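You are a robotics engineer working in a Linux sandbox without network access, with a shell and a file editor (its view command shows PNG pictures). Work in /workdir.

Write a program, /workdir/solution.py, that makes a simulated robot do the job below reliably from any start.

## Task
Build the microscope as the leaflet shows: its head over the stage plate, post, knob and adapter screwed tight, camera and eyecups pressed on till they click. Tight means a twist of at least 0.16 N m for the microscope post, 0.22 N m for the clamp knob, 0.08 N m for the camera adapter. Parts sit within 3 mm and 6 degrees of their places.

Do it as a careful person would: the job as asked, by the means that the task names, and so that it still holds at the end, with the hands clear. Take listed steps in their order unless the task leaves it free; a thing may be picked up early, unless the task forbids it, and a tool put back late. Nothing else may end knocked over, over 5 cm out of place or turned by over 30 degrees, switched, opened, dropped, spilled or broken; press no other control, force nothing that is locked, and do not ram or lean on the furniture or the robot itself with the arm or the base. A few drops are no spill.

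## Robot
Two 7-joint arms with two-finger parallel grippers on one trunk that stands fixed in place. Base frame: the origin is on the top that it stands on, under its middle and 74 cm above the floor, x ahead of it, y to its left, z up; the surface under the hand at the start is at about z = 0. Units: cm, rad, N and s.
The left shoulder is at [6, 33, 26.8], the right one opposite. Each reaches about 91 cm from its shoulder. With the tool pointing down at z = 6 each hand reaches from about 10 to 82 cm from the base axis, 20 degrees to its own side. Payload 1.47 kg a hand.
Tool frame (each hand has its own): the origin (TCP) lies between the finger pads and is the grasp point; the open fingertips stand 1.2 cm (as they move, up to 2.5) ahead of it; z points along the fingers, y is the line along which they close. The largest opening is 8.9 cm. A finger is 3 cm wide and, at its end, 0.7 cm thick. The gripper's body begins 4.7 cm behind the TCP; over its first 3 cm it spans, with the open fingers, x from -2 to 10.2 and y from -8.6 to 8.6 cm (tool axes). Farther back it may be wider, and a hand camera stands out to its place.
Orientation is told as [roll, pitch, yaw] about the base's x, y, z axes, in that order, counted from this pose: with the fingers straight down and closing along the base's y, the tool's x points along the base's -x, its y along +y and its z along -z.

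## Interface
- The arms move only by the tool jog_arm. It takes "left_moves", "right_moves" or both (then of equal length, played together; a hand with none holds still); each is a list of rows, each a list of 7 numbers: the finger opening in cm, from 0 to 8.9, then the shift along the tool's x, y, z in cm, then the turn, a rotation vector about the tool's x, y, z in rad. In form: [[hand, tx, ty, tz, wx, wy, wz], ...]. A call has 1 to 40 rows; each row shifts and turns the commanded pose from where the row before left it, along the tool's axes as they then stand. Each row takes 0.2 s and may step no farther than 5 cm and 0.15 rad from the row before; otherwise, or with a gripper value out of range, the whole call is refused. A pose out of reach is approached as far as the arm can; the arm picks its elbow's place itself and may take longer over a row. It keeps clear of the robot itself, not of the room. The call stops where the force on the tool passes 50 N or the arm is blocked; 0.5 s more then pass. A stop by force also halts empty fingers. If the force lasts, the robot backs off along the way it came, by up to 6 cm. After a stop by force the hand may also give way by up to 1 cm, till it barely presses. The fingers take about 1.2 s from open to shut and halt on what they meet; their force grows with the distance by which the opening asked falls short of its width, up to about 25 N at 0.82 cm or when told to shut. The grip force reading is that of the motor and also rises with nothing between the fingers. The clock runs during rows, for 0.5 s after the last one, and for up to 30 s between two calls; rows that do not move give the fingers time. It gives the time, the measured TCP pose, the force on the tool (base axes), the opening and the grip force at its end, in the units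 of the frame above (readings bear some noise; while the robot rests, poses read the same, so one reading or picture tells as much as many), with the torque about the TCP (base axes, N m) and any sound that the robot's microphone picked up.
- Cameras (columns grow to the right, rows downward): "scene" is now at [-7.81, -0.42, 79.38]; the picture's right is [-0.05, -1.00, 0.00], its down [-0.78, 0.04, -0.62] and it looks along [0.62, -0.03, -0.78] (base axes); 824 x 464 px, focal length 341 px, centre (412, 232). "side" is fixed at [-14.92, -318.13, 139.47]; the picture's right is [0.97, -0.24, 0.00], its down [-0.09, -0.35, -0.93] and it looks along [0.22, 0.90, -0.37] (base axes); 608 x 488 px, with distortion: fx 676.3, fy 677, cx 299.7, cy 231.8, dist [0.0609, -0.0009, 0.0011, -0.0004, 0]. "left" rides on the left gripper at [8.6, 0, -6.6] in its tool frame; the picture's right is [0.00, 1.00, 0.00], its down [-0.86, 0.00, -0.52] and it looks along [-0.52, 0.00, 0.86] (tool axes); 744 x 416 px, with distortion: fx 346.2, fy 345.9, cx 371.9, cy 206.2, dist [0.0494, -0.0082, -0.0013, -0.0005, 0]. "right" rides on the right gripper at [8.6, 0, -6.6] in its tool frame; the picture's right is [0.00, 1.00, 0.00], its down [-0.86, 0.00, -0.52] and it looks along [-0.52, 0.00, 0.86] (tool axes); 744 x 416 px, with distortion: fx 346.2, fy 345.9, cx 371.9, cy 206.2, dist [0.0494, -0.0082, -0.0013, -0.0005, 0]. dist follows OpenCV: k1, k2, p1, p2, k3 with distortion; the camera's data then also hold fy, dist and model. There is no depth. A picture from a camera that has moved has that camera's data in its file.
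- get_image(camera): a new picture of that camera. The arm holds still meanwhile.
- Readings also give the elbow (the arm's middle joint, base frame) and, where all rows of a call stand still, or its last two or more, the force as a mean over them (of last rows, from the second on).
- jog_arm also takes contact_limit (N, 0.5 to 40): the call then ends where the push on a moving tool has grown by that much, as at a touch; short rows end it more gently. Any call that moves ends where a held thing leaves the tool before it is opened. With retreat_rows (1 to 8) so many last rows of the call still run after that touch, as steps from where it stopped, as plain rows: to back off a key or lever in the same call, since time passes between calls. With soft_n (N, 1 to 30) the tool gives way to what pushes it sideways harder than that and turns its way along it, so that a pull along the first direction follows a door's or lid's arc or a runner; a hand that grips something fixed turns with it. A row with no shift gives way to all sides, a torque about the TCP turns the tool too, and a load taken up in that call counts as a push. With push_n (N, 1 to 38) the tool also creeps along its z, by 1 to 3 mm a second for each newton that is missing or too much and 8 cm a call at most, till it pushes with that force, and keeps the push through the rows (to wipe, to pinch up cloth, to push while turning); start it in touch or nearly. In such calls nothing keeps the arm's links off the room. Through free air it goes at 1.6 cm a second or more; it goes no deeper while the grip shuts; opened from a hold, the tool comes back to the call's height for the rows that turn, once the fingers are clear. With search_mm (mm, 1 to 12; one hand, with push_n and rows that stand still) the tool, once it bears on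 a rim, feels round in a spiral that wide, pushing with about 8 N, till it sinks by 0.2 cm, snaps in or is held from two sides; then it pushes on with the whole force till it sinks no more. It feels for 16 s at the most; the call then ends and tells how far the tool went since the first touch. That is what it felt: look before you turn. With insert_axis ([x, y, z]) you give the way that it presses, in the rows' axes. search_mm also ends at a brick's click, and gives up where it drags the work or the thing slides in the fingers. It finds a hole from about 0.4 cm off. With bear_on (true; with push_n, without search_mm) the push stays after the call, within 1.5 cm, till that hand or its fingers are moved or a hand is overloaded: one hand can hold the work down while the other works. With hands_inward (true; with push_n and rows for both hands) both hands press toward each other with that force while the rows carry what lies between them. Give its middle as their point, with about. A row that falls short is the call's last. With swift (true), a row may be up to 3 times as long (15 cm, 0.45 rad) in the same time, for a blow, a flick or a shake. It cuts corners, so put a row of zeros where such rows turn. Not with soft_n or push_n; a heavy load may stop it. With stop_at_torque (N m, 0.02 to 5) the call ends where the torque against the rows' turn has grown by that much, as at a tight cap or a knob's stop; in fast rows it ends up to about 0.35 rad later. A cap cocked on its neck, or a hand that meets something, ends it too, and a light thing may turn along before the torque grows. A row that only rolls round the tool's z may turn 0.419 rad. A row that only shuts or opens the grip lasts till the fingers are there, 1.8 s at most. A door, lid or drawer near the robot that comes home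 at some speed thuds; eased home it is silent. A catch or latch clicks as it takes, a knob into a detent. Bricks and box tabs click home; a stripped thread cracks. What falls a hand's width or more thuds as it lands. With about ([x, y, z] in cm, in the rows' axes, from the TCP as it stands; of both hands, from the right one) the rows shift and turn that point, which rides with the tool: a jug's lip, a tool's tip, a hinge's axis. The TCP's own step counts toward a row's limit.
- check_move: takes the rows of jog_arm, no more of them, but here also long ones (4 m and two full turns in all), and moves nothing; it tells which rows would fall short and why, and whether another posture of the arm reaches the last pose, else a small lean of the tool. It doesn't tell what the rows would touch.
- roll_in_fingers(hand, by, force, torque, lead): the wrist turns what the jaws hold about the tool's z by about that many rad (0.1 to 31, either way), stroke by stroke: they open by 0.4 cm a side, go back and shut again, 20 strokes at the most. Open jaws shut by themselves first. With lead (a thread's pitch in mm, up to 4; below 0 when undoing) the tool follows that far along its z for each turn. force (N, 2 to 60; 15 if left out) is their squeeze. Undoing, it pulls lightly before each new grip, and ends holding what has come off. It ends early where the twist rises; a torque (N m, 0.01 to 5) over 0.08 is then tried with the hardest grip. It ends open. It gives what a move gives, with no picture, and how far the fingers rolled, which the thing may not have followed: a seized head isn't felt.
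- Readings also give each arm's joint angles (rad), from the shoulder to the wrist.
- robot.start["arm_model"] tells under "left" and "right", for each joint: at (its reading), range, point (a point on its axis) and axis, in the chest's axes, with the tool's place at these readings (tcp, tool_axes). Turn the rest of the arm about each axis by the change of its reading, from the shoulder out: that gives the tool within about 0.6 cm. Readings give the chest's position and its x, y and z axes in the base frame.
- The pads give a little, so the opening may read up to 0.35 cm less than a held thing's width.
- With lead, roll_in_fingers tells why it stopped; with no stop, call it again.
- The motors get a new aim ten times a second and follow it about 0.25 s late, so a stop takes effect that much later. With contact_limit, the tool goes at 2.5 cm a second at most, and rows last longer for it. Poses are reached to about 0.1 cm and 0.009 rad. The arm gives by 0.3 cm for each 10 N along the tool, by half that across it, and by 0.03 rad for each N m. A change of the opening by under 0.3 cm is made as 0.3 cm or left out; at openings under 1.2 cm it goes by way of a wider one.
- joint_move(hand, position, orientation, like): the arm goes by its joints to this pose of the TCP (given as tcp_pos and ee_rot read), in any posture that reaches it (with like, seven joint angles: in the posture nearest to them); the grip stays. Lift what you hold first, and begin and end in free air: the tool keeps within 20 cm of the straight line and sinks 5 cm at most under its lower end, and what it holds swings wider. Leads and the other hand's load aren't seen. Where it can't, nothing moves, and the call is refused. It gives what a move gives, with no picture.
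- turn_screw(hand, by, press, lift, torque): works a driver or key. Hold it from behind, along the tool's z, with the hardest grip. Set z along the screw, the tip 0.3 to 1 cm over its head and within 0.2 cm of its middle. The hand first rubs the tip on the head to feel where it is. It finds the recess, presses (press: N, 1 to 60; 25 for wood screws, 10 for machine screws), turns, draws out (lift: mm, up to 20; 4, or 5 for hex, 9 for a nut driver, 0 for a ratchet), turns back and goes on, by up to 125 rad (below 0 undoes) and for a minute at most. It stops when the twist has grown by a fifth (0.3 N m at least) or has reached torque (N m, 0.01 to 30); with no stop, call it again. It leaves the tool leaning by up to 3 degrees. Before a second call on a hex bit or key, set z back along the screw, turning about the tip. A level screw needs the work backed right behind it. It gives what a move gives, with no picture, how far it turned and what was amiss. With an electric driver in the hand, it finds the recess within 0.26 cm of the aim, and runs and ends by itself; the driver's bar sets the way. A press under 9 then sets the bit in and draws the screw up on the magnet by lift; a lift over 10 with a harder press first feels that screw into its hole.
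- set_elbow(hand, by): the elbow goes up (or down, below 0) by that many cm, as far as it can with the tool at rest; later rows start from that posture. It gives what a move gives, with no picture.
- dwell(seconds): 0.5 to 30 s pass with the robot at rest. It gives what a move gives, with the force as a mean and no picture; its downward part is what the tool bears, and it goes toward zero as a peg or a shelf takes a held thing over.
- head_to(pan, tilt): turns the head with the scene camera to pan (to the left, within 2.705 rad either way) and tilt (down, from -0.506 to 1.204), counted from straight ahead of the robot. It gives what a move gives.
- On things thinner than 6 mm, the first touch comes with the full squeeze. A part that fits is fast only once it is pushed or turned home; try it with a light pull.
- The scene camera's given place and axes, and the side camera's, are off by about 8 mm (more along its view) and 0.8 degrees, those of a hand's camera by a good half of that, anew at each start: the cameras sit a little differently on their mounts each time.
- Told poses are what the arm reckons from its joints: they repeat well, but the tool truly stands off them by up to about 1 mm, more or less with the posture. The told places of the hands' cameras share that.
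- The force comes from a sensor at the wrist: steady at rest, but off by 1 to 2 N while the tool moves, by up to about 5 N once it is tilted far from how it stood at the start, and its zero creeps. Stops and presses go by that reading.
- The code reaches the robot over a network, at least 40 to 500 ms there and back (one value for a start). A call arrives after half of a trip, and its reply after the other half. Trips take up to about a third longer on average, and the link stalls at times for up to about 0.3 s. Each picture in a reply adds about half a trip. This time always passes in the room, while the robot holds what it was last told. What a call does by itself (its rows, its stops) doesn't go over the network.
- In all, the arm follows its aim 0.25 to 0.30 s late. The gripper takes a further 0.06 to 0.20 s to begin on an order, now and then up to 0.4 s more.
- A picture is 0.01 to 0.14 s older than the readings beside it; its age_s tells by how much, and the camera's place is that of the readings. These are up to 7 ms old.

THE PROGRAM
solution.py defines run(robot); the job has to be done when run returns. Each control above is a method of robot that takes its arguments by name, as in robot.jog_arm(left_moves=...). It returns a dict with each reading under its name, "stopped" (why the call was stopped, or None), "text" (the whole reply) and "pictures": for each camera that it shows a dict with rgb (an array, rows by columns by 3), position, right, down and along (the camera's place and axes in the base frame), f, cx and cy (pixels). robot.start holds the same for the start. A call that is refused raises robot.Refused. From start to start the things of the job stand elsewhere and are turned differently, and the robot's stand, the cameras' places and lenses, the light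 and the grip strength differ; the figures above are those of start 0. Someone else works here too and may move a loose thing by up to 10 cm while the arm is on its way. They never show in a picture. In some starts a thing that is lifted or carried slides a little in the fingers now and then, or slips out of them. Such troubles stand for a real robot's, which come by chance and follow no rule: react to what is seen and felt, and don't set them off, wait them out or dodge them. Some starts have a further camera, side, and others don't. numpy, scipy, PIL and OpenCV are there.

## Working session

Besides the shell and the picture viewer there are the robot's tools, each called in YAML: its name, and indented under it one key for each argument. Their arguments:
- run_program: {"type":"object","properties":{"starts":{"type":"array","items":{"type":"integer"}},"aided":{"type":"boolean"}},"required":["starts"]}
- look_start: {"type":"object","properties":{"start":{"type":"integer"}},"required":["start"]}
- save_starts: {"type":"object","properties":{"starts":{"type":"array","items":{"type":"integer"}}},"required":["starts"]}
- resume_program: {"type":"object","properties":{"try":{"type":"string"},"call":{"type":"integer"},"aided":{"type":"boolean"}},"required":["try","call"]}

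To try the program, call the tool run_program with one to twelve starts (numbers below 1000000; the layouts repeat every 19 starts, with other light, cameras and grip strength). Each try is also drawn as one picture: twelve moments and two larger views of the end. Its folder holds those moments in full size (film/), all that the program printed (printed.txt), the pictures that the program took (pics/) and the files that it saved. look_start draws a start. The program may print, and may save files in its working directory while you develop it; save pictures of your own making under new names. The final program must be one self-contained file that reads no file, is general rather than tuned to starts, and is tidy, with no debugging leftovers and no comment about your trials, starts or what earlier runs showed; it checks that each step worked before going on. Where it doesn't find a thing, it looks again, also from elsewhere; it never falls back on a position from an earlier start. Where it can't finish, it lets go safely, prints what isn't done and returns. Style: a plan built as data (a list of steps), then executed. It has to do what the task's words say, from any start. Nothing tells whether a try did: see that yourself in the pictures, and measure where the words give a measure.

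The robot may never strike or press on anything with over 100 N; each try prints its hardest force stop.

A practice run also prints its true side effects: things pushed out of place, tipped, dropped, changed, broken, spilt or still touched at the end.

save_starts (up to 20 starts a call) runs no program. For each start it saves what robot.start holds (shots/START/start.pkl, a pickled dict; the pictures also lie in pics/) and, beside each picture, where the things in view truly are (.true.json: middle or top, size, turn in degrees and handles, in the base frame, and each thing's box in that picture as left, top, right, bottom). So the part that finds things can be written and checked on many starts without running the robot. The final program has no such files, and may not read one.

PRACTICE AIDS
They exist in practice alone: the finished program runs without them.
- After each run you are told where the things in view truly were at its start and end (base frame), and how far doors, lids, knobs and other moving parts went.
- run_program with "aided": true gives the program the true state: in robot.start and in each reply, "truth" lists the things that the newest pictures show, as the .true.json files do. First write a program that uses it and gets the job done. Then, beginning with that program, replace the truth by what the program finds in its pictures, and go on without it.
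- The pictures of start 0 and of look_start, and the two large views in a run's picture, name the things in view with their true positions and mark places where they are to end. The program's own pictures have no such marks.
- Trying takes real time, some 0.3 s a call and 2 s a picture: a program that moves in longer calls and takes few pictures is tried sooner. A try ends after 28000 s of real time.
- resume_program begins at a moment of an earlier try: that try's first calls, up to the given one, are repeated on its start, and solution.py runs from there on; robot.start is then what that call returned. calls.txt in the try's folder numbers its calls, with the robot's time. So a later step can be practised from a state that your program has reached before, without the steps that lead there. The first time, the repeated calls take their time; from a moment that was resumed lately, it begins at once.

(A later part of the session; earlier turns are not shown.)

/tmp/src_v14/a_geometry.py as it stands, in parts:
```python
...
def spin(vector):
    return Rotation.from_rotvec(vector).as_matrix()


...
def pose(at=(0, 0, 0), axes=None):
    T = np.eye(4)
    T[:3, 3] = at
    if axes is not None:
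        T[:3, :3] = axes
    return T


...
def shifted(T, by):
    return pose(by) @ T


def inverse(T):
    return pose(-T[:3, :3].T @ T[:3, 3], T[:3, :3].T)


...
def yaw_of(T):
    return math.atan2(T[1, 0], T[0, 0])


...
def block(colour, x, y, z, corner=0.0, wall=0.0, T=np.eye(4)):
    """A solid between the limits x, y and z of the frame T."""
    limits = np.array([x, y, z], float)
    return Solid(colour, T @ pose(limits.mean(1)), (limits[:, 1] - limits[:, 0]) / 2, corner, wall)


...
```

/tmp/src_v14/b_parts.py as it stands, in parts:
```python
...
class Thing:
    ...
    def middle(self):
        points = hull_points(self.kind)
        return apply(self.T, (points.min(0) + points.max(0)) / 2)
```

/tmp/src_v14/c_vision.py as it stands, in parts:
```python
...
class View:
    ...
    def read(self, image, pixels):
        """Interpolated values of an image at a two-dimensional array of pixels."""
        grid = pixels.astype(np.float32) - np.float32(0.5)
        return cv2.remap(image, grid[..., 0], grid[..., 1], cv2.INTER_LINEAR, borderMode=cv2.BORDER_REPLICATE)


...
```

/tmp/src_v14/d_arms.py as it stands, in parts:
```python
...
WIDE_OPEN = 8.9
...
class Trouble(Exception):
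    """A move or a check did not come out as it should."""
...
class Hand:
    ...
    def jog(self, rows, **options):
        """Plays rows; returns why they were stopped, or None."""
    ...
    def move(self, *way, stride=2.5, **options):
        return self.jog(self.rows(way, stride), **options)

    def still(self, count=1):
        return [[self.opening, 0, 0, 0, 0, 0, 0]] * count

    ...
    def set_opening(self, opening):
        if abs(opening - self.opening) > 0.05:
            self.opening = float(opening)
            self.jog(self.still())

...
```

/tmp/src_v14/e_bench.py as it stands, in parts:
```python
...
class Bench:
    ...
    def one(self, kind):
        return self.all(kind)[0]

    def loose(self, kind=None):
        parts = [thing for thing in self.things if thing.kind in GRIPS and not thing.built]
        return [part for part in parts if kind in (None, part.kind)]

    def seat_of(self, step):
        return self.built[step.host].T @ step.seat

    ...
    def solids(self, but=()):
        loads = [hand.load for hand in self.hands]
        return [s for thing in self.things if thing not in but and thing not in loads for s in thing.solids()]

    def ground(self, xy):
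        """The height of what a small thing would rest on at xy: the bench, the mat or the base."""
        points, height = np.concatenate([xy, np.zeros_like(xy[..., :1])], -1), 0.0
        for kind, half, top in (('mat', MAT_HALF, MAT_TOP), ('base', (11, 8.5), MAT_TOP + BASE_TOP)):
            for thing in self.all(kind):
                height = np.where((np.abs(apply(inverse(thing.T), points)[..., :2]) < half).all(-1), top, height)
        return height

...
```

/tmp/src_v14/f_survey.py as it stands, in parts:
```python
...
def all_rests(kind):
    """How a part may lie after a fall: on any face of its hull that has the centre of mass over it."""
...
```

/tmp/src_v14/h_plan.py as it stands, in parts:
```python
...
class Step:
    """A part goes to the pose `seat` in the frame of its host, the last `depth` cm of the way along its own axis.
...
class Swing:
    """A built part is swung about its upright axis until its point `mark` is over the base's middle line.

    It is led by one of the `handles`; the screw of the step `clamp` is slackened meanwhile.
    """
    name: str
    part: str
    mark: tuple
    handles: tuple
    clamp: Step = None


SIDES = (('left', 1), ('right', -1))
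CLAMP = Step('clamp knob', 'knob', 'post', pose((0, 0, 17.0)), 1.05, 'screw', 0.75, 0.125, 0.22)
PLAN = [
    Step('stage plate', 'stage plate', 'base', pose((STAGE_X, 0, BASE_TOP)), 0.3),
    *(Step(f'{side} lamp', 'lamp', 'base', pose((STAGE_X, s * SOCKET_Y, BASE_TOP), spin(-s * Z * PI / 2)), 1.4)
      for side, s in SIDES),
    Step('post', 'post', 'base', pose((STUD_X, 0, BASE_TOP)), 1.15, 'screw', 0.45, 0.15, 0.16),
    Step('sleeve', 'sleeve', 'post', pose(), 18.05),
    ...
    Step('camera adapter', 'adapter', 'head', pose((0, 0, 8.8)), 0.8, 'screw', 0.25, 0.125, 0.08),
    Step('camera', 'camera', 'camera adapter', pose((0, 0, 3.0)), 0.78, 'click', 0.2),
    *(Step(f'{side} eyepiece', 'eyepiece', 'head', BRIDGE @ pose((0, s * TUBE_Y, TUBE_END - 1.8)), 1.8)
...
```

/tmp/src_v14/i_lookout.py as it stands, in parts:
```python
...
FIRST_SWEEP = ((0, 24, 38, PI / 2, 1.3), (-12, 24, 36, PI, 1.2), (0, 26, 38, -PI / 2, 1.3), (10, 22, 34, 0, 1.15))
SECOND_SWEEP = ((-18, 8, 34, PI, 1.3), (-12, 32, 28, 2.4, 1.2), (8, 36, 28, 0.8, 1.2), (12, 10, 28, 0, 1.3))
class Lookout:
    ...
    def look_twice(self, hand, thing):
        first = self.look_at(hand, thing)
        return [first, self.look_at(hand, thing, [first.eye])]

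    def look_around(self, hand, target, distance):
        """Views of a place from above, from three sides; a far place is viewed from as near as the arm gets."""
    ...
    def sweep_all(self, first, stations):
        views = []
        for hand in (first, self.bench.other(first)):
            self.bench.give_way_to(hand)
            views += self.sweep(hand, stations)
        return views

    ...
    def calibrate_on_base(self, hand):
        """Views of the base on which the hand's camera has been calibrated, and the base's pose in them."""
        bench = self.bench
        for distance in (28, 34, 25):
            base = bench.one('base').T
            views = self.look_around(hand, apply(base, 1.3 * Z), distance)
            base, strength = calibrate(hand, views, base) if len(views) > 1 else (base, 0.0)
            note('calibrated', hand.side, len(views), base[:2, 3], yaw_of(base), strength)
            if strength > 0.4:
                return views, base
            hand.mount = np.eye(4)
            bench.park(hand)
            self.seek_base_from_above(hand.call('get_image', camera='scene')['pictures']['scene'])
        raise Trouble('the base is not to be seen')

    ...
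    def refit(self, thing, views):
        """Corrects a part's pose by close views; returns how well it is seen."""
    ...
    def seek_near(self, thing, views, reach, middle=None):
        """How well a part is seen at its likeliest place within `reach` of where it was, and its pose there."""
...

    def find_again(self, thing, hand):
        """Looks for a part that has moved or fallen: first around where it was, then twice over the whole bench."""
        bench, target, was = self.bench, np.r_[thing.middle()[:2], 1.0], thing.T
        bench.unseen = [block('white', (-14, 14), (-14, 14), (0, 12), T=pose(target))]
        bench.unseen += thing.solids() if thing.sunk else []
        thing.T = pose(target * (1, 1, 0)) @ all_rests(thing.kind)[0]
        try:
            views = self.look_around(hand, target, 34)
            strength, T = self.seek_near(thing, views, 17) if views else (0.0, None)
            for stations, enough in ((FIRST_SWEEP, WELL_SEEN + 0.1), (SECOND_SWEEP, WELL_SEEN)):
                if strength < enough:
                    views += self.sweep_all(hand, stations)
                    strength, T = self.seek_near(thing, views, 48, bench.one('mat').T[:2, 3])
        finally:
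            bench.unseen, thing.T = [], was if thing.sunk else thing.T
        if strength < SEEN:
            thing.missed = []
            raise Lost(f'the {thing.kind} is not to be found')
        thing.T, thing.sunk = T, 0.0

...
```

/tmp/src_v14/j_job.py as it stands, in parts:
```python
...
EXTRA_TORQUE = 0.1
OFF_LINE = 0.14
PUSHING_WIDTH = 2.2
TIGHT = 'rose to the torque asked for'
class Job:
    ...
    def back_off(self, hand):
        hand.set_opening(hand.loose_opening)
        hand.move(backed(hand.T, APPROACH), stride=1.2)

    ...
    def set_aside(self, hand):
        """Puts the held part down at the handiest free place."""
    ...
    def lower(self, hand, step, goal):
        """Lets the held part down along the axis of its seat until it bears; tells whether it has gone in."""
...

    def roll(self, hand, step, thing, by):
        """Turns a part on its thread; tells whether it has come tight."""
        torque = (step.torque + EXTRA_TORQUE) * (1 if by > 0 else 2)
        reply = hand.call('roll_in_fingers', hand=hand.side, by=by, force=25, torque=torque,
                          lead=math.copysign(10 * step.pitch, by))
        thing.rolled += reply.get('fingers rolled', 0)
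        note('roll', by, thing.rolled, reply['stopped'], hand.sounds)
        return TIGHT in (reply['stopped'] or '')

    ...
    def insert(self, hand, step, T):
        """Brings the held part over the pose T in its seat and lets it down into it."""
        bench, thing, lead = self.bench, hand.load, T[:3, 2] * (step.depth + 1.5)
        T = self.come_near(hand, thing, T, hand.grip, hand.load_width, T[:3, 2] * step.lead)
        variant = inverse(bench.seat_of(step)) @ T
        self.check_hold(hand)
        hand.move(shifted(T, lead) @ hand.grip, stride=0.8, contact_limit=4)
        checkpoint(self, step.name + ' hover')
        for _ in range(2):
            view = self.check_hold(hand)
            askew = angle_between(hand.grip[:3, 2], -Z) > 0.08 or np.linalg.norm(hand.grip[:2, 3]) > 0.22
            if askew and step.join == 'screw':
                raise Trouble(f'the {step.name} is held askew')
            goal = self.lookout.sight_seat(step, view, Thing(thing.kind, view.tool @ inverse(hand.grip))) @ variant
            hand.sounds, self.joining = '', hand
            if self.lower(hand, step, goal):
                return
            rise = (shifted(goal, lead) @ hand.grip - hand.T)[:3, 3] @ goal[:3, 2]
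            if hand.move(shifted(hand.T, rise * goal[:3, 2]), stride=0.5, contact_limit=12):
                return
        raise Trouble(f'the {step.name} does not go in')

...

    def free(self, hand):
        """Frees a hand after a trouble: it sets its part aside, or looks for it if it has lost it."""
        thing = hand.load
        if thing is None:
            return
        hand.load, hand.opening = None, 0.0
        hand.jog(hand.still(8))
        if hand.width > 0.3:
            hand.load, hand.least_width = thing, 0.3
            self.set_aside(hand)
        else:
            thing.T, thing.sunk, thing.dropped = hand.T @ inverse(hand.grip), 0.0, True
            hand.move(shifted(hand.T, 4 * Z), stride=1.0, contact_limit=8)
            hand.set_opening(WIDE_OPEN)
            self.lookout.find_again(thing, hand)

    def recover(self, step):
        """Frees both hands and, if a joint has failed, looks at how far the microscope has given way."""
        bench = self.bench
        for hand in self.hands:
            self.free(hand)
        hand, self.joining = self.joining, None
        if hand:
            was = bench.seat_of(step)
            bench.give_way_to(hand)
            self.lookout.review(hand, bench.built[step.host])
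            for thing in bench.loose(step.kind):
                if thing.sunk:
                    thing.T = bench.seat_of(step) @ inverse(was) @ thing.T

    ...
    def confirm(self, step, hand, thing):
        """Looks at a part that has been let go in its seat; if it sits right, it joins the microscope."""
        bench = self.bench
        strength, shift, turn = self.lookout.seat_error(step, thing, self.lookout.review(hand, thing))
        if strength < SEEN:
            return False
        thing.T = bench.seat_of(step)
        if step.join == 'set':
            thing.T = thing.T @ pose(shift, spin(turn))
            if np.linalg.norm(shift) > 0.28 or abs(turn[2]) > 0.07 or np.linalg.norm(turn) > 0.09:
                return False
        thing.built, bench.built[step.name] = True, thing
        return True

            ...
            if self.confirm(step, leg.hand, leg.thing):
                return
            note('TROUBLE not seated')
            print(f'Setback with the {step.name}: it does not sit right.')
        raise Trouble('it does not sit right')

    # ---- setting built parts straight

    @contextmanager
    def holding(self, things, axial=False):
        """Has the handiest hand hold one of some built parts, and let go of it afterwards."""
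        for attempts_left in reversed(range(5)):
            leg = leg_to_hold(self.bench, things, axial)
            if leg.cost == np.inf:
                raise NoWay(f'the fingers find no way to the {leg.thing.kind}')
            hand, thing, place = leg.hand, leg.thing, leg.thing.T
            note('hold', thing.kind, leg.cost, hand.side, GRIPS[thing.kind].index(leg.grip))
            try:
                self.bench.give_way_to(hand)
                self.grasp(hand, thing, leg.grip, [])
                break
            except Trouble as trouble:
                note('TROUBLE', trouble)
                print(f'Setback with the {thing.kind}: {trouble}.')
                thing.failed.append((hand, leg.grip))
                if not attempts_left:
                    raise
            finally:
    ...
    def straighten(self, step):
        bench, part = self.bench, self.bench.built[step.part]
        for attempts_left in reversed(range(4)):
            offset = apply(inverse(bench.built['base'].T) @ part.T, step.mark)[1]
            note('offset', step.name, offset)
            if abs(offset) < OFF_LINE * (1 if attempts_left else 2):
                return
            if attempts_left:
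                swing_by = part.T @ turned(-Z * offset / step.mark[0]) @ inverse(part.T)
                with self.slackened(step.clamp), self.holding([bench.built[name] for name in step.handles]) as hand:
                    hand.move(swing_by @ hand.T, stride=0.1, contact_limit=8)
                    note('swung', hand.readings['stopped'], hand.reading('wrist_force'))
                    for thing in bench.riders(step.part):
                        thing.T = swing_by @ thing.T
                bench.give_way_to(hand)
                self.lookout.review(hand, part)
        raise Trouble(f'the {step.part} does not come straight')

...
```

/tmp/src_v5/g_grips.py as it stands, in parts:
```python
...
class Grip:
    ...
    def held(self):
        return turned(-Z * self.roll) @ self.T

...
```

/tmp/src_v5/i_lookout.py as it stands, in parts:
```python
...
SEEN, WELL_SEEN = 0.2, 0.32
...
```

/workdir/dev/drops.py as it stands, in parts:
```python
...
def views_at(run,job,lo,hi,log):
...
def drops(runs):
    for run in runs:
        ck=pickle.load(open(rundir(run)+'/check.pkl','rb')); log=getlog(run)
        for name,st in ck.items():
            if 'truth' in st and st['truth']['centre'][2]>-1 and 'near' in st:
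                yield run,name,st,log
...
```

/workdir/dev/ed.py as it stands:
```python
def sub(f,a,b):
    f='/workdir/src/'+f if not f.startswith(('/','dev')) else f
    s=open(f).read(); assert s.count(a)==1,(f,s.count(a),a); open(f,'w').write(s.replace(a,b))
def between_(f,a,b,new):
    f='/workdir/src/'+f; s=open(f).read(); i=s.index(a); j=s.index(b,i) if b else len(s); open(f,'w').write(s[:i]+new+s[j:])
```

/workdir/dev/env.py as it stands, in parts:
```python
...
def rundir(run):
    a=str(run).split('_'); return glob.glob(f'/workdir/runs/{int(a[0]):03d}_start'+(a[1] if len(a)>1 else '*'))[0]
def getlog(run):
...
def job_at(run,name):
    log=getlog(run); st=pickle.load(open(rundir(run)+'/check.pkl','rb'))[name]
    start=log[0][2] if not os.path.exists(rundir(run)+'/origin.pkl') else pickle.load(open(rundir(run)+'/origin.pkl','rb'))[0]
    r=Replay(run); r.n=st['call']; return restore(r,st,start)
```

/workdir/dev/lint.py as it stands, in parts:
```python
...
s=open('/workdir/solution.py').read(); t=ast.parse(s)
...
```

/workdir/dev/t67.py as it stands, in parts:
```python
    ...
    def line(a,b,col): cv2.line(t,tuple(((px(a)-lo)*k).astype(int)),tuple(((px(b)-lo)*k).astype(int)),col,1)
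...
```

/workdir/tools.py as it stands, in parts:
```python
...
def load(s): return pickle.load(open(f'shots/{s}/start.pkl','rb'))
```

```bash
cd /workdir && cat > /tmp/e3.py <<'EOF'
exec(open('/workdir/dev/ed.py').read())
sub('h_plan.py','''    """A built part is swung about its upright axis until its point `mark` is over the base's middle line.
''','''    """A built part is swung about its upright axis until its point `mark` is within `limit` of the base's middle line.
''')
sub('h_plan.py','''    clamp: Step = None
''','''    clamp: Step = None
    limit: float = 0.14
''')
sub('h_plan.py','''    Step('camera', 'camera',''','''    Swing('head over the stage', 'focus arm', (8.42, 0, 0), ('focus arm', 'camera adapter'), CLAMP, 0.22),
    Step('camera', 'camera',''')
sub('j_job.py','''OFF_LINE = 0.14
''','''TOLERANCE = 0.28
''')
sub('j_job.py','''abs(offset) < OFF_LINE * (1 if attempts_left else 2):''','''abs(offset) < (step.limit if attempts_left else TOLERANCE):''')
sub('j_job.py','''np.linalg.norm(shift) > 0.28 or''','''np.linalg.norm(shift) > TOLERANCE or''')
sub('j_job.py','''    def roll(self, hand, step, thing, by):
''','''    def draw_out(self, hand, step):
        """Draws the held part back along the axis of its seat; tells whether it has come."""
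        seat = self.bench.seat_of(step)
        rise = step.depth + 1.5 - (inverse(seat) @ hand.T @ inverse(hand.grip))[2, 3]
        return not hand.move(shifted(hand.T, rise * seat[:3, 2]), stride=0.5, contact_limit=12)

    def roll(self, hand, step, thing, by):
''')
between_('j_job.py','''            if self.lower(hand, step, goal):
''','''        raise Trouble(f'the {step.name} does not go in')''','''            if self.lower(hand, step, goal) or not self.draw_out(hand, step):
                return
''')
between_('j_job.py','''    def free(self, hand):
''','''    def recover(self, step):''','''    def free(self, hand, step):
        """Frees a hand after a trouble: it sets its part aside, or looks for it if it has lost it."""
        thing, at_seat = hand.load, hand is self.joining
        if thing is None:
            return
        hand.load, hand.opening = None, 0.0
        hand.jog(hand.still(8))
        stuck = at_seat and hand.width > 0.3 and not self.draw_out(hand, step)
        if hand.width > 0.3 and not stuck:
            hand.load, hand.least_width = thing, 0.3
            return self.set_aside(hand)
        thing.T, thing.sunk, thing.dropped = hand.T @ inverse(hand.grip), 0.0, True
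        if at_seat:
            self.back_off(hand)
        else:
            hand.move(shifted(hand.T, 4 * Z), stride=1.0, contact_limit=8)
        hand.set_opening(WIDE_OPEN)
        if not self.lookout.has_fallen_in(hand, thing, step):
            self.lookout.find_again(thing, hand)

''')
sub('j_job.py','''            self.free(hand)
''','''            self.free(hand, step)
''')
sub('e_bench.py','''    def ground(self, xy):
''','''    @contextmanager
    def missing(self, thing):
        """Keeps the hands out of the room around a part's last place while the part is sought."""
        self.unseen = [block('white', (-14, 14), (-14, 14), (1, 13), T=pose(thing.middle() * (1, 1, 0)))]
        self.unseen += thing.solids() if thing.sunk else []
        try:
            yield
        finally:
            self.unseen = []

    def ground(self, xy):
''')
between_('i_lookout.py','''    def find_again(self, thing, hand):
''','''        if strength < SEEN:
            thing.missed = []''','''    def has_fallen_in(self, hand, thing, step):
        """Whether a part that has left the fingers over the seat of a step now sits in it, turned as it was held."""
        seat, was = self.bench.seat_of(step), thing.T
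        over = inverse(seat) @ was
        if thing.kind == step.kind and np.linalg.norm(over[:2, 3]) < 2.5:
            thing.T, thing.sunk = seat @ pose(step.catch * Z, spin(Z * yaw_of(over))), step.depth
            with self.bench.missing(thing):
                if self.refit(thing, self.look_twice(hand, thing)) < WELL_SEEN + 0.1:
                    thing.T, thing.sunk = was, 0.0
        return thing.sunk > 0

    def find_again(self, thing, hand):
        """Looks for a part that has moved or fallen: first around where it was, then twice over the whole bench."""
        bench, target, was = self.bench, np.r_[thing.middle()[:2], 1.0], thing.T
        with bench.missing(thing):
            thing.T = pose(target * (1, 1, 0)) @ all_rests(thing.kind)[0]
            try:
                views = self.look_around(hand, target, 34)
                strength, T = self.seek_near(thing, views, 17) if views else (0.0, None)
                for stations, enough in ((FIRST_SWEEP, WELL_SEEN + 0.1), (SECOND_SWEEP, WELL_SEEN)):
                    if strength < enough:
                        views += self.sweep_all(hand, stations)
                        strength, T = self.seek_near(thing, views, 48, bench.one('mat').T[:2, 3])
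            finally:
                thing.T = was if thing.sunk else thing.T
''')
EOF
cat dev/ed.py; python3 /tmp/e3.py && python3 build.py && python3 dev/lint.py; grep -n "def yaw_of" -A3 src/a_geometry.py
cat > dev/t73.py <<'EOF'
# strength of a part fitted at its seat before it is there (false) and after (true)
from drops import *
import env
env.note=lambda *a:None
steps=[s for s in PLAN if isinstance(s,Step)]
for run in sys.argv[1].split(','):
    log=getlog(run); ck=pickle.load(open(rundir(run)+'/check.pkl','rb')); out=[]
    for step in steps[1:]:
        if step.name not in ck: continue
        job=job_at(run,step.name); b=job.bench
        # the review that showed the host, or for lamps/post the one before
        ref=step.name
        if step.kind=='eyecup': ref=[s.name for s in PLAN if s.name in ck][[s.name for s in PLAN if s.name in ck].index(step.host)+1]
        end=ck[ref]['call']; ims=[n for n in range(end+1) if log[n][0]=='get_image'][-2:]
        views=views_at(run,job,ims[0]-1,end,log)
        th=b.loose(step.kind)[0]; th.T,th.sunk=b.seat_of(step)@pose(step.catch*Z),step.depth
        out.append(f'{step.kind[:6]} {job.lookout.refit(th,views):.2f}')
    print(run,*out,flush=True)
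EOF
cd dev && python3 t73.py 56_154,56_165,56_166,53_163,53_161,53_138,51_148,51_155,51_162,51_168
```

```text
def sub(f,a,b):
    f='/workdir/src/'+f if not f.startswith(('/','dev')) else f
    s=open(f).read(); assert s.count(a)==1,(f,s.count(a),a); open(f,'w').write(s.replace(a,b))
def between_(f,a,b,new):
    f='/workdir/src/'+f; s=open(f).read(); i=s.index(a); j=s.index(b,i) if b else len(s); open(f,'w').write(s[:i]+new+s[j:])
unused global _
UNDEFINED move {'stride'}
2569 lines; 0 over 120
70:def yaw_of(T):
71-    return math.atan2(T[1, 0], T[0, 0])
72-
73-
56_154 lamp 0.07 lamp 0.13 post 0.08 sleeve 0.05 focus  0.05 knob 0.04 head 0.06 adapte 0.10 camera 0.03 eyepie 0.04 eyepie 0.06 eyecup 0.12 eyecup 0.11
56_165 lamp 0.10 lamp 0.07 post 0.12 sleeve 0.04 focus  0.07 knob 0.04 head 0.05 adapte 0.09 camera 0.03 eyepie 0.02 eyepie 0.04 eyecup 0.18 eyecup 0.18
56_166 lamp 0.08 lamp 0.07 post 0.10 sleeve 0.05 focus  0.06 knob 0.04 head 0.07 adapte 0.09 camera 0.03 eyepie 0.04 eyepie 0.06 eyecup 0.14 eyecup 0.19
53_163 lamp 0.08 lamp 0.10 post 0.09 sleeve 0.04 focus  0.05 knob 0.03 head 0.05 adapte 0.09 camera 0.03 eyepie 0.04 eyepie 0.05 eyecup 0.17 eyecup 0.11
53_161 lamp 0.05 lamp 0.05 post 0.16 sleeve 0.03 focus  0.08 knob 0.05 head 0.05 adapte 0.10 camera 0.02 eyepie 0.06 eyepie 0.05 eyecup 0.19 eyecup 0.18
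53_138 lamp 0.10 lamp 0.11 post 0.08 sleeve 0.05 focus  0.08 knob 0.04 head 0.06 adapte 0.10 camera 0.03 eyepie 0.04 eyepie 0.08 eyecup 0.17 eyecup 0.08
51_148 lamp 0.05 lamp 0.04 post 0.06 sleeve 0.07 focus  0.06 knob 0.03 head 0.07 adapte 0.11 camera 0.03 eyepie 0.04 eyepie 0.06 eyecup 0.19 eyecup 0.20
51_155 lamp 0.05 lamp 0.12 post 0.06 sleeve 0.09 focus  0.06 knob 0.06 head 0.05 adapte 0.09 camera 0.03 eyepie 0.04 eyepie 0.05 eyecup 0.19 eyecup 0.10
51_162 lamp 0.05 lamp 0.12 post 0.08 sleeve 0.05 focus  0.06 knob 0.03 head 0.05 adapte 0.10 camera 0.03 eyepie 0.04 eyepie 0.05 eyecup 0.16 eyecup 0.14
51_168 lamp 0.05 lamp 0.13 post 0.06 sleeve 0.04 focus  0.07 knob 0.03 head 0.05 adapte 0.11 camera 0.02 eyepie 0.03 eyepie 0.04 eyecup 0.18 eyecup 0.11
```

```bash
cd /workdir && ls && ls src dev | head -150 && wc -l src/*.py solution.py && md5sum solution.py /tmp/solution_v14.py
```

```text
build.py
dev
pics
runs
shots
solution.py
src
start0
tools.py
dev:
armfit.py
ba.py
cam0.py
crops.py
cup.py
drops.py
ed.py
end.py
env.py
fold.py
geo.py
geo1.py
geo2.py
geo3.py
geo4.py
geo5.py
geo6.py
kin0.py
lampworld0.pkl
lampworld11.pkl
lampworld17.pkl
lib0.py
lint.py
look1.py
m.py
main_arm.py
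main_drop.py
main_resume.py
main_survey.py
mock.py
mounts0.pkl
n.py
phantom.py
pics.py
plate.py
rec.py
resume.py
sab.py
show.py
t1.py
t10.py
t11.py
t12.py
t13.py
t14.py
t15.py
t16.py
t17.py
t18.py
t19.py
t2.py
t20.py
t21.py
t22.py
t23.py
t24.py
t25.py
t26.py
t27.py
t28.py
t29.py
t3.py
t30.py
t31.py
t32.py
t33.py
t4.py
t40.py
t41.py
t42.py
t43.py
t44.py
t45.py
t46.py
t47.py
t5.py
t50.py
t51.py
t52.py
t53.py
t6.py
t60.py
t61.py
t62.py
t63.py
t64.py
t65.py
t66.py
t67.py
t68.py
t69.py
t7.py
t70.py
t71.py
t72.py
t73.py
t8.py
t9.py
tr.py
v1.py
v10.py
v11.py
v12.py
v2.py
v3.py
v4.py
v5.py
v6.py
v7.py
v8.py
v9.py
weak.py
wipe.py
world0.pkl
world1.pkl
world10.pkl
world11.pkl
world12.pkl
world13.pkl
world14.pkl
world15.pkl
world16.pkl
world17.pkl
world18.pkl
world2.pkl
world3.pkl
world4.pkl
world5.pkl
world6.pkl
world7.pkl
world8.pkl
world9.pkl
x1.py
x2.py
x3.py
x4.py

src:
a_geometry.py
b_parts.py
c_vision.py
d_arms.py
e_bench.py
f_survey.py
g_grips.py
h_plan.py
i_lookout.py
j_job.py
   210 src/a_geometry.py
   101 src/b_parts.py
   296 src/c_vision.py
   296 src/d_arms.py
   215 src/e_bench.py
   262 src/f_survey.py
   354 src/g_grips.py
    61 src/h_plan.py
   342 src/i_lookout.py
   454 src/j_job.py
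  2568 solution.py
  5159 total
89a59aafe1c14e938478d0aeccb5e195  solution.py
b6ade952a119b4f0e3f1ae5bf6e17108  /tmp/solution_v14.py
```

```bash
cd /workdir && cat src/j_job.py
```

```text
# ---------------------------------------------------------------- doing the job

EXTRA_TORQUE = 0.1
TOLERANCE = 0.28
PUSHING_WIDTH = 2.2
TIGHT = 'rose to the torque asked for'


class Job:
    """Carries the parts and joins them."""

    def __init__(self, robot):
        readings = dict(robot.start)
        self.hands = [Hand(robot, side, readings) for side in ('left', 'right')]
        self.bench = Bench(self.hands)
        self.lookout = Lookout(self.bench)
        self.joining = None  # the hand that has begun to join a part and has not finished

    # ---- carrying

    def come_near(self, hand, thing, T, grip, width, lead):
        """Takes a hand to where its straight way to a part's pose T begins; returns the variant of T that it chose."""
        poses = alike(thing.kind, T)
        [result] = access(self.bench, [hand], poses @ grip, width, lead, [thing])
        joints = result.shut_joints if hand.load else result.open_joints
        cost = result.cost + 0.1 * np.abs(joints - hand.joints).sum(1)
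        for index in np.argsort(cost)[:4]:
            if np.isfinite(cost[index]):
                hand.loose_opening = result.opening[index]
                if not hand.load:
                    hand.set_opening(hand.loose_opening)
                if self.bench.travel(hand, joints[index]):
                    return poses[index]
        raise NoWay(f'the {hand.side} hand finds no way with the {thing.kind}')

    def grasp(self, hand, thing, grip, views):
        """Grips a part that the views show, unless it has been moved meanwhile."""
        thing.T = self.come_near(hand, thing, thing.T, grip.T, grip.width, way_out(thing))
        view = hand.look()
        if thing.doubted and self.lookout.is_gone(thing, view):
            raise Trouble(f'the {thing.kind} is not where it was')
        self.lookout.refit(thing, [view, view, *views[-1:]])
        tool = thing.T @ grip.T
        if not hand.move(backed(tool, 3.5), stride=1.0, contact_limit=6):
            hand.move(tool, stride=0.5, contact_limit=6)
        miss = (inverse(tool) @ hand.T)[:3, 3]
        note('descent', (hand.readings['stopped'] or '')[:20], miss, hand.reading('wrist_force'))
        if np.linalg.norm(miss) < 0.5 and not (thing.doubted and self.lookout.is_gone(thing, hand.look())):
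            give = GIVE.get(thing.kind, 0)
            hand.set_opening(grip.width - give if give else 0)
            note('width', hand.width, grip.width, hand.reading('wrist_force'), hand.reading('gripper_force'))
            if hand.width < 0.3 or hand.reading('gripper_force') < 0.9:
                thing.missed.append(thing.T)
            elif -0.6 - give < hand.width - grip.width < 0.6:
                hand.load, hand.grip = thing, grip.closed.T @ pose(miss * (1, 0, 1))
                hand.load_width, hand.least_width = grip.width, hand.width - 0.6 - give
                thing.missed, thing.proven = [], True
                return
        self.back_off(hand)
        raise Trouble(f'the fingers missed the {thing.kind}')

    def lift(self, hand):
        """Lifts the gripped part clear; tells whether it came."""
        stopped = hand.move(shifted(hand.T, way_out(hand.load)), stride=0.8, contact_limit=12)
        note('lifted', stopped, hand.width, hand.reading('wrist_force'))
        if not stopped:
            hand.load.sunk = hand.load.rolled = 0.0
        return not stopped

    def check_hold(self, hand):
        """Looks at how the part sits between the fingers; returns the view."""
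        view = hand.look()
        if not self.lookout.refit_load(hand, view) and hand.load.doubted:
            raise Trouble(f'the {hand.load.kind} is not seen between the fingers')
        return view

    def back_off(self, hand):
        hand.set_opening(hand.loose_opening)
        hand.move(backed(hand.T, APPROACH), stride=1.2)

    def release(self, hand, sunk=0.0):
        thing, hand.load = hand.load, None
        thing.T, thing.sunk = hand.T @ inverse(hand.grip), sunk
        self.back_off(hand)

    def put_down(self, hand, T):
        thing = hand.load
        T = self.come_near(hand, thing, T, hand.grip, hand.load_width, LIFT * Z)
        self.lookout.refit_load(hand, hand.look())
        if not hand.move(shifted(T, 0.6 * Z) @ hand.grip, stride=1.0, contact_limit=4):
            hand.move(shifted(T, -0.3 * Z) @ hand.grip, stride=0.1, contact_limit=2.5)
        hand.press(-Z, 1.5)
        note('put down', (hand.T @ inverse(hand.grip) - T)[:3, 3], hand.reading('wrist_force'))
        self.release(hand)
        thing.T = T
        thing.stops.append(T)

    def set_aside(self, hand):
        """Puts the held part down at the handiest free place."""
        thing, taking = hand.load, np.array([[0 if other is hand else np.inf for other in self.hands]])
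        thing.T = hand.T @ inverse(hand.grip)
        for leg in legs_aside(self.bench, thing, [Grip(hand.grip, hand.load_width, 0)], taking):
            with suppress(NoWay):
                return self.put_down(hand, leg.T)
        raise NoWay(f'there is no place for the {thing.kind}')

    # ---- joining

    def lower(self, hand, step, goal):
        """Lets the held part down along the axis of its seat until it bears; tells whether it has gone in."""
        def height():
            return (inverse(goal) @ hand.T @ inverse(hand.grip))[2, 3] - step.catch

        def astray():
            return np.linalg.norm((inverse(goal) @ hand.T @ inverse(hand.grip))[:2, 3])

        axis, near = goal[:3, 2], np.clip((step.depth - step.catch) / 2, 0.25, 0.45)
        hand.move(shifted(goal, axis * (step.depth + 0.4)) @ hand.grip, stride=0.5, contact_limit=4)
        rep('above', hand, goal)
        for _ in range(2):
            deep = shifted(hand.T, -axis * (height() + step.catch))
            hand.move(deep, stride=0.2 if step.depth < 5 else 0.5, contact_limit=4, soft_n=1.5)
            for _ in range(4):
                before = height()
                hand.press(-axis, 3)
                rep('press', hand, goal)
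                if not near <= height() < before - 0.05:
                    break
            if step.depth < 0.5:  # too shallow to feel whether the part bears on the rim
                hand.rub(3, 0.25)
                rep('rub', hand, goal)
                return height() < 0.6
            if height() < near:
                return height() > -1.0
            before = height()
            sank = 'sank' in (hand.press(-axis, 8, search_mm=4) or '') or height() < before - 0.5
            rep('search', hand, goal)
            down = height() < near + 0.4 * sank
            hand.ease(-axis)
            rep('eased', hand, goal)
            if astray() > 0.4 and not hand.heard_click:  # it may have slid down the outside, tipping in the fingers
                self.lookout.refit_load(hand, hand.look())
                rep('looked', hand, goal)
                if astray() > 0.8:
                    break
            if down or hand.heard_click:
                return True
            if not sank:
                break
        return False

    def draw_out(self, hand, step):
        """Draws the held part back along the axis of its seat; tells whether it has come."""
        seat = self.bench.seat_of(step)
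        rise = step.depth + 1.5 - (inverse(seat) @ hand.T @ inverse(hand.grip))[2, 3]
        return not hand.move(shifted(hand.T, rise * seat[:3, 2]), stride=0.5, contact_limit=12)

    def roll(self, hand, step, thing, by):
        """Turns a part on its thread; tells whether it has come tight."""
        torque = (step.torque + EXTRA_TORQUE) * (1 if by > 0 else 2)
        reply = hand.call('roll_in_fingers', hand=hand.side, by=by, force=25, torque=torque,
                          lead=math.copysign(10 * step.pitch, by))
        thing.rolled += reply.get('fingers rolled', 0)
        note('roll', by, thing.rolled, reply['stopped'], hand.sounds)
        return TIGHT in (reply['stopped'] or '')

    def screw(self, hand, step, thing):
        """Turns a part until it is tight, and tells whether it is; one that binds too early is undone again."""
        due = 2 * PI * step.catch / step.pitch
        tight = any(self.roll(hand, step, thing, 31) for _ in range(3 + int(due / 15)))
        if tight and thing.rolled < 0.75 * due:
            self.roll(hand, step, thing, -min(31, abs(thing.rolled) + 2))
            return False
        return tight

    def click(self, hand, axis):
        """Presses harder and harder until a click is heard or the fingers slide; tells whether it has clicked."""
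        start = hand.T
        for force in (10, 14, 17, 20, 24, 30):
            if hand.heard_click or (start - hand.T)[:3, 3] @ axis > 1.0:
                break
            hand.press(-axis, force, 5)
            note('push', force, hand.reading('wrist_force'), hand.sounds)
        hand.ease(-axis)
        note('eased', hand.reading('wrist_force'), (start - hand.T)[:3, 3])
        return hand.heard_click

    def push_on_top(self, hand, thing):
        """Presses a part that stands in its seat with the fingertips on its top; tells whether it has clicked."""
        axis, top = thing.T[:3, 2], apply(thing.T, hull_points(thing.kind)[:, 2].max() * Z)
        hand.set_opening(PUSHING_WIDTH)
        tip = (-1.5 * np.clip(5 * axis @ hand.T[:3, 0], -1, 1), 0, fingertip(PUSHING_WIDTH))
        touching = shifted(hand.T, top - apply(hand.T, tip))
        clicked = False
        if not hand.move(shifted(touching, 1.2 * axis), stride=1.0, contact_limit=4):
            hand.move(shifted(touching, -0.5 * axis), stride=0.2, contact_limit=4)
            clicked = self.click(hand, axis)
        hand.move(shifted(touching, 2 * axis), backed(shifted(touching, 2 * axis), 4), stride=1.2)
        return clicked

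    def fasten(self, hand, step, stuck):
        """Makes the part in the seat fast as the step asks, and lets go of it; it is `stuck` if it has borne a pull."""
        thing, seat = hand.load, self.bench.seat_of(step)
        if step.join == 'screw':
            fast = self.screw(hand, step, thing)
        else:
            fast = step.join == 'set' or stuck or self.click(hand, seat[:3, 2])
        self.release(hand, step.depth)
        if not fast and step.join == 'click':
            thing.T = seat @ pose(step.catch * Z)
            fast = self.push_on_top(hand, thing)
        if not fast:
            raise Trouble(f'the {step.name} has not come fast')
        self.joining = None

    def insert(self, hand, step, T):
        """Brings the held part over the pose T in its seat and lets it down into it."""
        bench, thing, lead = self.bench, hand.load, T[:3, 2] * (step.depth + 1.5)
        T = self.come_near(hand, thing, T, hand.grip, hand.load_width, T[:3, 2] * step.lead)
        variant = inverse(bench.seat_of(step)) @ T
        self.check_hold(hand)
        hand.move(shifted(T, lead) @ hand.grip, stride=0.8, contact_limit=4)
        checkpoint(self, step.name + ' hover')
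        for _ in range(2):
            view = self.check_hold(hand)
            askew = angle_between(hand.grip[:3, 2], -Z) > 0.08 or np.linalg.norm(hand.grip[:2, 3]) > 0.22
            if askew and step.join == 'screw':
                raise Trouble(f'the {step.name} is held askew')
            goal = self.lookout.sight_seat(step, view, Thing(thing.kind, view.tool @ inverse(hand.grip))) @ variant
            hand.sounds, self.joining = '', hand
            if self.lower(hand, step, goal) or not self.draw_out(hand, step):
                return
        raise Trouble(f'the {step.name} does not go in')

    # ---- a whole step

    def free(self, hand, step):
        """Frees a hand after a trouble: it sets its part aside, or looks for it if it has lost it."""
        thing, at_seat = hand.load, hand is self.joining
        if thing is None:
            return
        hand.load, hand.opening = None, 0.0
        hand.jog(hand.still(8))
        stuck = at_seat and hand.width > 0.3 and not self.draw_out(hand, step)
        if hand.width > 0.3 and not stuck:
            hand.load, hand.least_width = thing, 0.3
            return self.set_aside(hand)
        thing.T, thing.sunk, thing.dropped = hand.T @ inverse(hand.grip), 0.0, True
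        if at_seat:
            self.back_off(hand)
        else:
            hand.move(shifted(hand.T, 4 * Z), stride=1.0, contact_limit=8)
        hand.set_opening(WIDE_OPEN)
        if not self.lookout.has_fallen_in(hand, thing, step):
            self.lookout.find_again(thing, hand)

    def recover(self, step):
        """Frees both hands and, if a joint has failed, looks at how far the microscope has given way."""
        bench = self.bench
        for hand in self.hands:
            self.free(hand, step)
        hand, self.joining = self.joining, None
        if hand:
            was = bench.seat_of(step)
            bench.give_way_to(hand)
            self.lookout.review(hand, bench.built[step.host])
            for thing in bench.loose(step.kind):
                if thing.sunk:
                    thing.T = bench.seat_of(step) @ inverse(was) @ thing.T

    def carry(self, step, leg, views):
        """Takes a part along one leg of its way."""
        hand, thing = leg.hand, leg.thing
        self.bench.give_way_to(hand)
        self.grasp(hand, thing, leg.grip, views)
        hand.sounds = ''
        stuck = not self.lift(hand)
        if stuck and not (leg.in_seat and thing.sunk):
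            self.release(hand, thing.sunk)
            raise Trouble(f'the {thing.kind} does not come free')
        if not stuck:
            self.check_hold(hand)
            if not leg.in_seat:
                return self.put_down(hand, leg.T)
            self.insert(hand, step, leg.T)
        self.fasten(hand, step, stuck)

    def bring(self, step):
        """Brings a part into its seat, leg by leg, and makes it fast there; returns the last leg."""
        bench, examined, troubles = self.bench, {}, []
        things = bench.loose(step.kind)
        for _ in range(30):
            try:
                self.recover(step)
                things = [thing for thing in things if thing.sunk] or things
                goal = bench.seat_of(step)
                leg = next_leg(bench, things, goal, goal[:3, 2] * step.lead, step.join == 'screw')
                note('leg', leg.thing.kind, leg.cost, *((leg.hand.side, (GRIPS[leg.thing.kind] + [leg.grip]).index(leg.grip), leg.grip.cost, leg.T[:3, 3], leg.in_seat) if leg.hand else ()))
                if leg.cost == np.inf:
                    unsure = [thing for thing in things if all(thing is not seen for _, seen in examined)]
                    if not unsure:
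                        for thing in things:
                            thing.failed.append((None, None))
                        raise Lost('the fingers find no way to it')
                    leg = Leg(np.inf, unsure[0], bench.hand_near(unsure[0]))
                if (leg.hand, leg.thing) not in examined:
                    examined[leg.hand, leg.thing] = self.lookout.examine(leg.hand, leg.thing)
                    continue
                views, examined = examined[leg.hand, leg.thing], {}
                leg.thing.failed.append((leg.hand, leg.grip))
                self.carry(step, leg, views)
                leg.thing.failed.pop()
                if leg.T is goal:
                    return leg
                things = [leg.thing] if leg.thing in things and leg.cost > 0 else things
            except Trouble as trouble:
                note('TROUBLE', trouble, self.hands[0].readings['stopped'], [hand.sounds for hand in self.hands])
                print(f'Setback with the {step.name}: {trouble}.')
                examined, troubles = {}, [*troubles, trouble]
                if sum(isinstance(earlier, Lost) for earlier in troubles) == 3:
                    break
        raise troubles[-1] if troubles else Trouble('it needs too many new grips')

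    def confirm(self, step, hand, thing):
        """Looks at a part that has been let go in its seat; if it sits right, it joins the microscope."""
        bench = self.bench
        strength, shift, turn = self.lookout.seat_error(step, thing, self.lookout.review(hand, thing))
        if strength < SEEN:
            return False
        thing.T = bench.seat_of(step)
        if step.join == 'set':
            thing.T = thing.T @ pose(shift, spin(turn))
            if np.linalg.norm(shift) > TOLERANCE or abs(turn[2]) > 0.07 or np.linalg.norm(turn) > 0.09:
                return False
        thing.built, bench.built[step.name] = True, thing
        return True

    def install(self, step):
        for _ in range(4):
            leg = self.bring(step)
            if self.confirm(step, leg.hand, leg.thing):
                return
            note('TROUBLE not seated')
            print(f'Setback with the {step.name}: it does not sit right.')
        raise Trouble('it does not sit right')

    # ---- setting built parts straight

    @contextmanager
    def holding(self, things, axial=False):
        """Has the handiest hand hold one of some built parts, and let go of it afterwards."""
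        for attempts_left in reversed(range(5)):
            leg = leg_to_hold(self.bench, things, axial)
            if leg.cost == np.inf:
                raise NoWay(f'the fingers find no way to the {leg.thing.kind}')
            hand, thing, place = leg.hand, leg.thing, leg.thing.T
            note('hold', thing.kind, leg.cost, hand.side, GRIPS[thing.kind].index(leg.grip))
            try:
                self.bench.give_way_to(hand)
                self.grasp(hand, thing, leg.grip, [])
                break
            except Trouble as trouble:
                note('TROUBLE', trouble)
                print(f'Setback with the {thing.kind}: {trouble}.')
                thing.failed.append((hand, leg.grip))
                if not attempts_left:
                    raise
            finally:
                thing.T, hand.load = place, None
        try:
            yield hand
        finally:
            self.back_off(hand)

    @contextmanager
    def slackened(self, step):
        """Undoes the screw of a step a little, if there is one, and tightens it again afterwards."""
        screws = [self.bench.built[step.name]] if step else []
        for thing in screws:
            with self.holding(screws, axial=True) as hand:
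                self.roll(hand, step, thing, -1.0)
        try:
            yield
        finally:
            for thing in screws:
                with self.holding(screws, axial=True) as hand:
                    if not self.screw(hand, step, thing):
                        raise Trouble(f'the {step.name} has not come fast again')

    def straighten(self, step):
        bench, part = self.bench, self.bench.built[step.part]
        for attempts_left in reversed(range(4)):
            offset = apply(inverse(bench.built['base'].T) @ part.T, step.mark)[1]
            note('offset', step.name, offset)
            if abs(offset) < (step.limit if attempts_left else TOLERANCE):
                return
            if attempts_left:
                swing_by = part.T @ turned(-Z * offset / step.mark[0]) @ inverse(part.T)
                with self.slackened(step.clamp), self.holding([bench.built[name] for name in step.handles]) as hand:
                    hand.move(swing_by @ hand.T, stride=0.1, contact_limit=8)
                    note('swung', hand.readings['stopped'], hand.reading('wrist_force'))
                    for thing in bench.riders(step.part):
                        thing.T = swing_by @ thing.T
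                bench.give_way_to(hand)
                self.lookout.review(hand, part)
        raise Trouble(f'the {step.part} does not come straight')

    # ---- the plan's steps and its end

    def attempt(self, step):
        """Carries out a step of the plan; tells whether it has been done."""
        try:
            (self.install if isinstance(step, Step) else self.straighten)(step)
        except Trouble as trouble:
            print(f'Given up on the {step.name}: {trouble}.')
            return False
        return True

    def let_go(self, hand):
        """Sets a held part aside or, failing that, lowers it onto whatever is under it."""
        with suppress(Trouble):
            self.set_aside(hand)
        if hand.load:
            hand.load = None
            hand.move(shifted(hand.T, -hand.T[2, 3] * Z), stride=0.5, contact_limit=3)
            self.back_off(hand)

    def finish(self):
        """Lets go of what is still held, and takes both hands clear."""
        for hand in sorted(self.hands, key=lambda hand: hand.load is None):
            try:
                if hand.load:
                    self.let_go(hand)
                if self.bench.things:
                    self.bench.park(hand)
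            except Trouble as trouble:
                print(f'The {hand.side} hand is not clear: {trouble}.')


def run(robot):
    job, undone = Job(robot), list(PLAN)
    try:
        job.lookout.survey(robot.start['pictures']['scene'])
        for step in PLAN:
            checkpoint(job, step.name)
            if job.attempt(step):
                undone.remove(step)
            elif isinstance(step, Step):
                break
    except Trouble as trouble:
        print(f'Stopped: {trouble}.')
    finally:
        job.finish()
        print(f'Not done: {", ".join(step.name for step in undone)}.' if undone else 'The microscope is built.')
```

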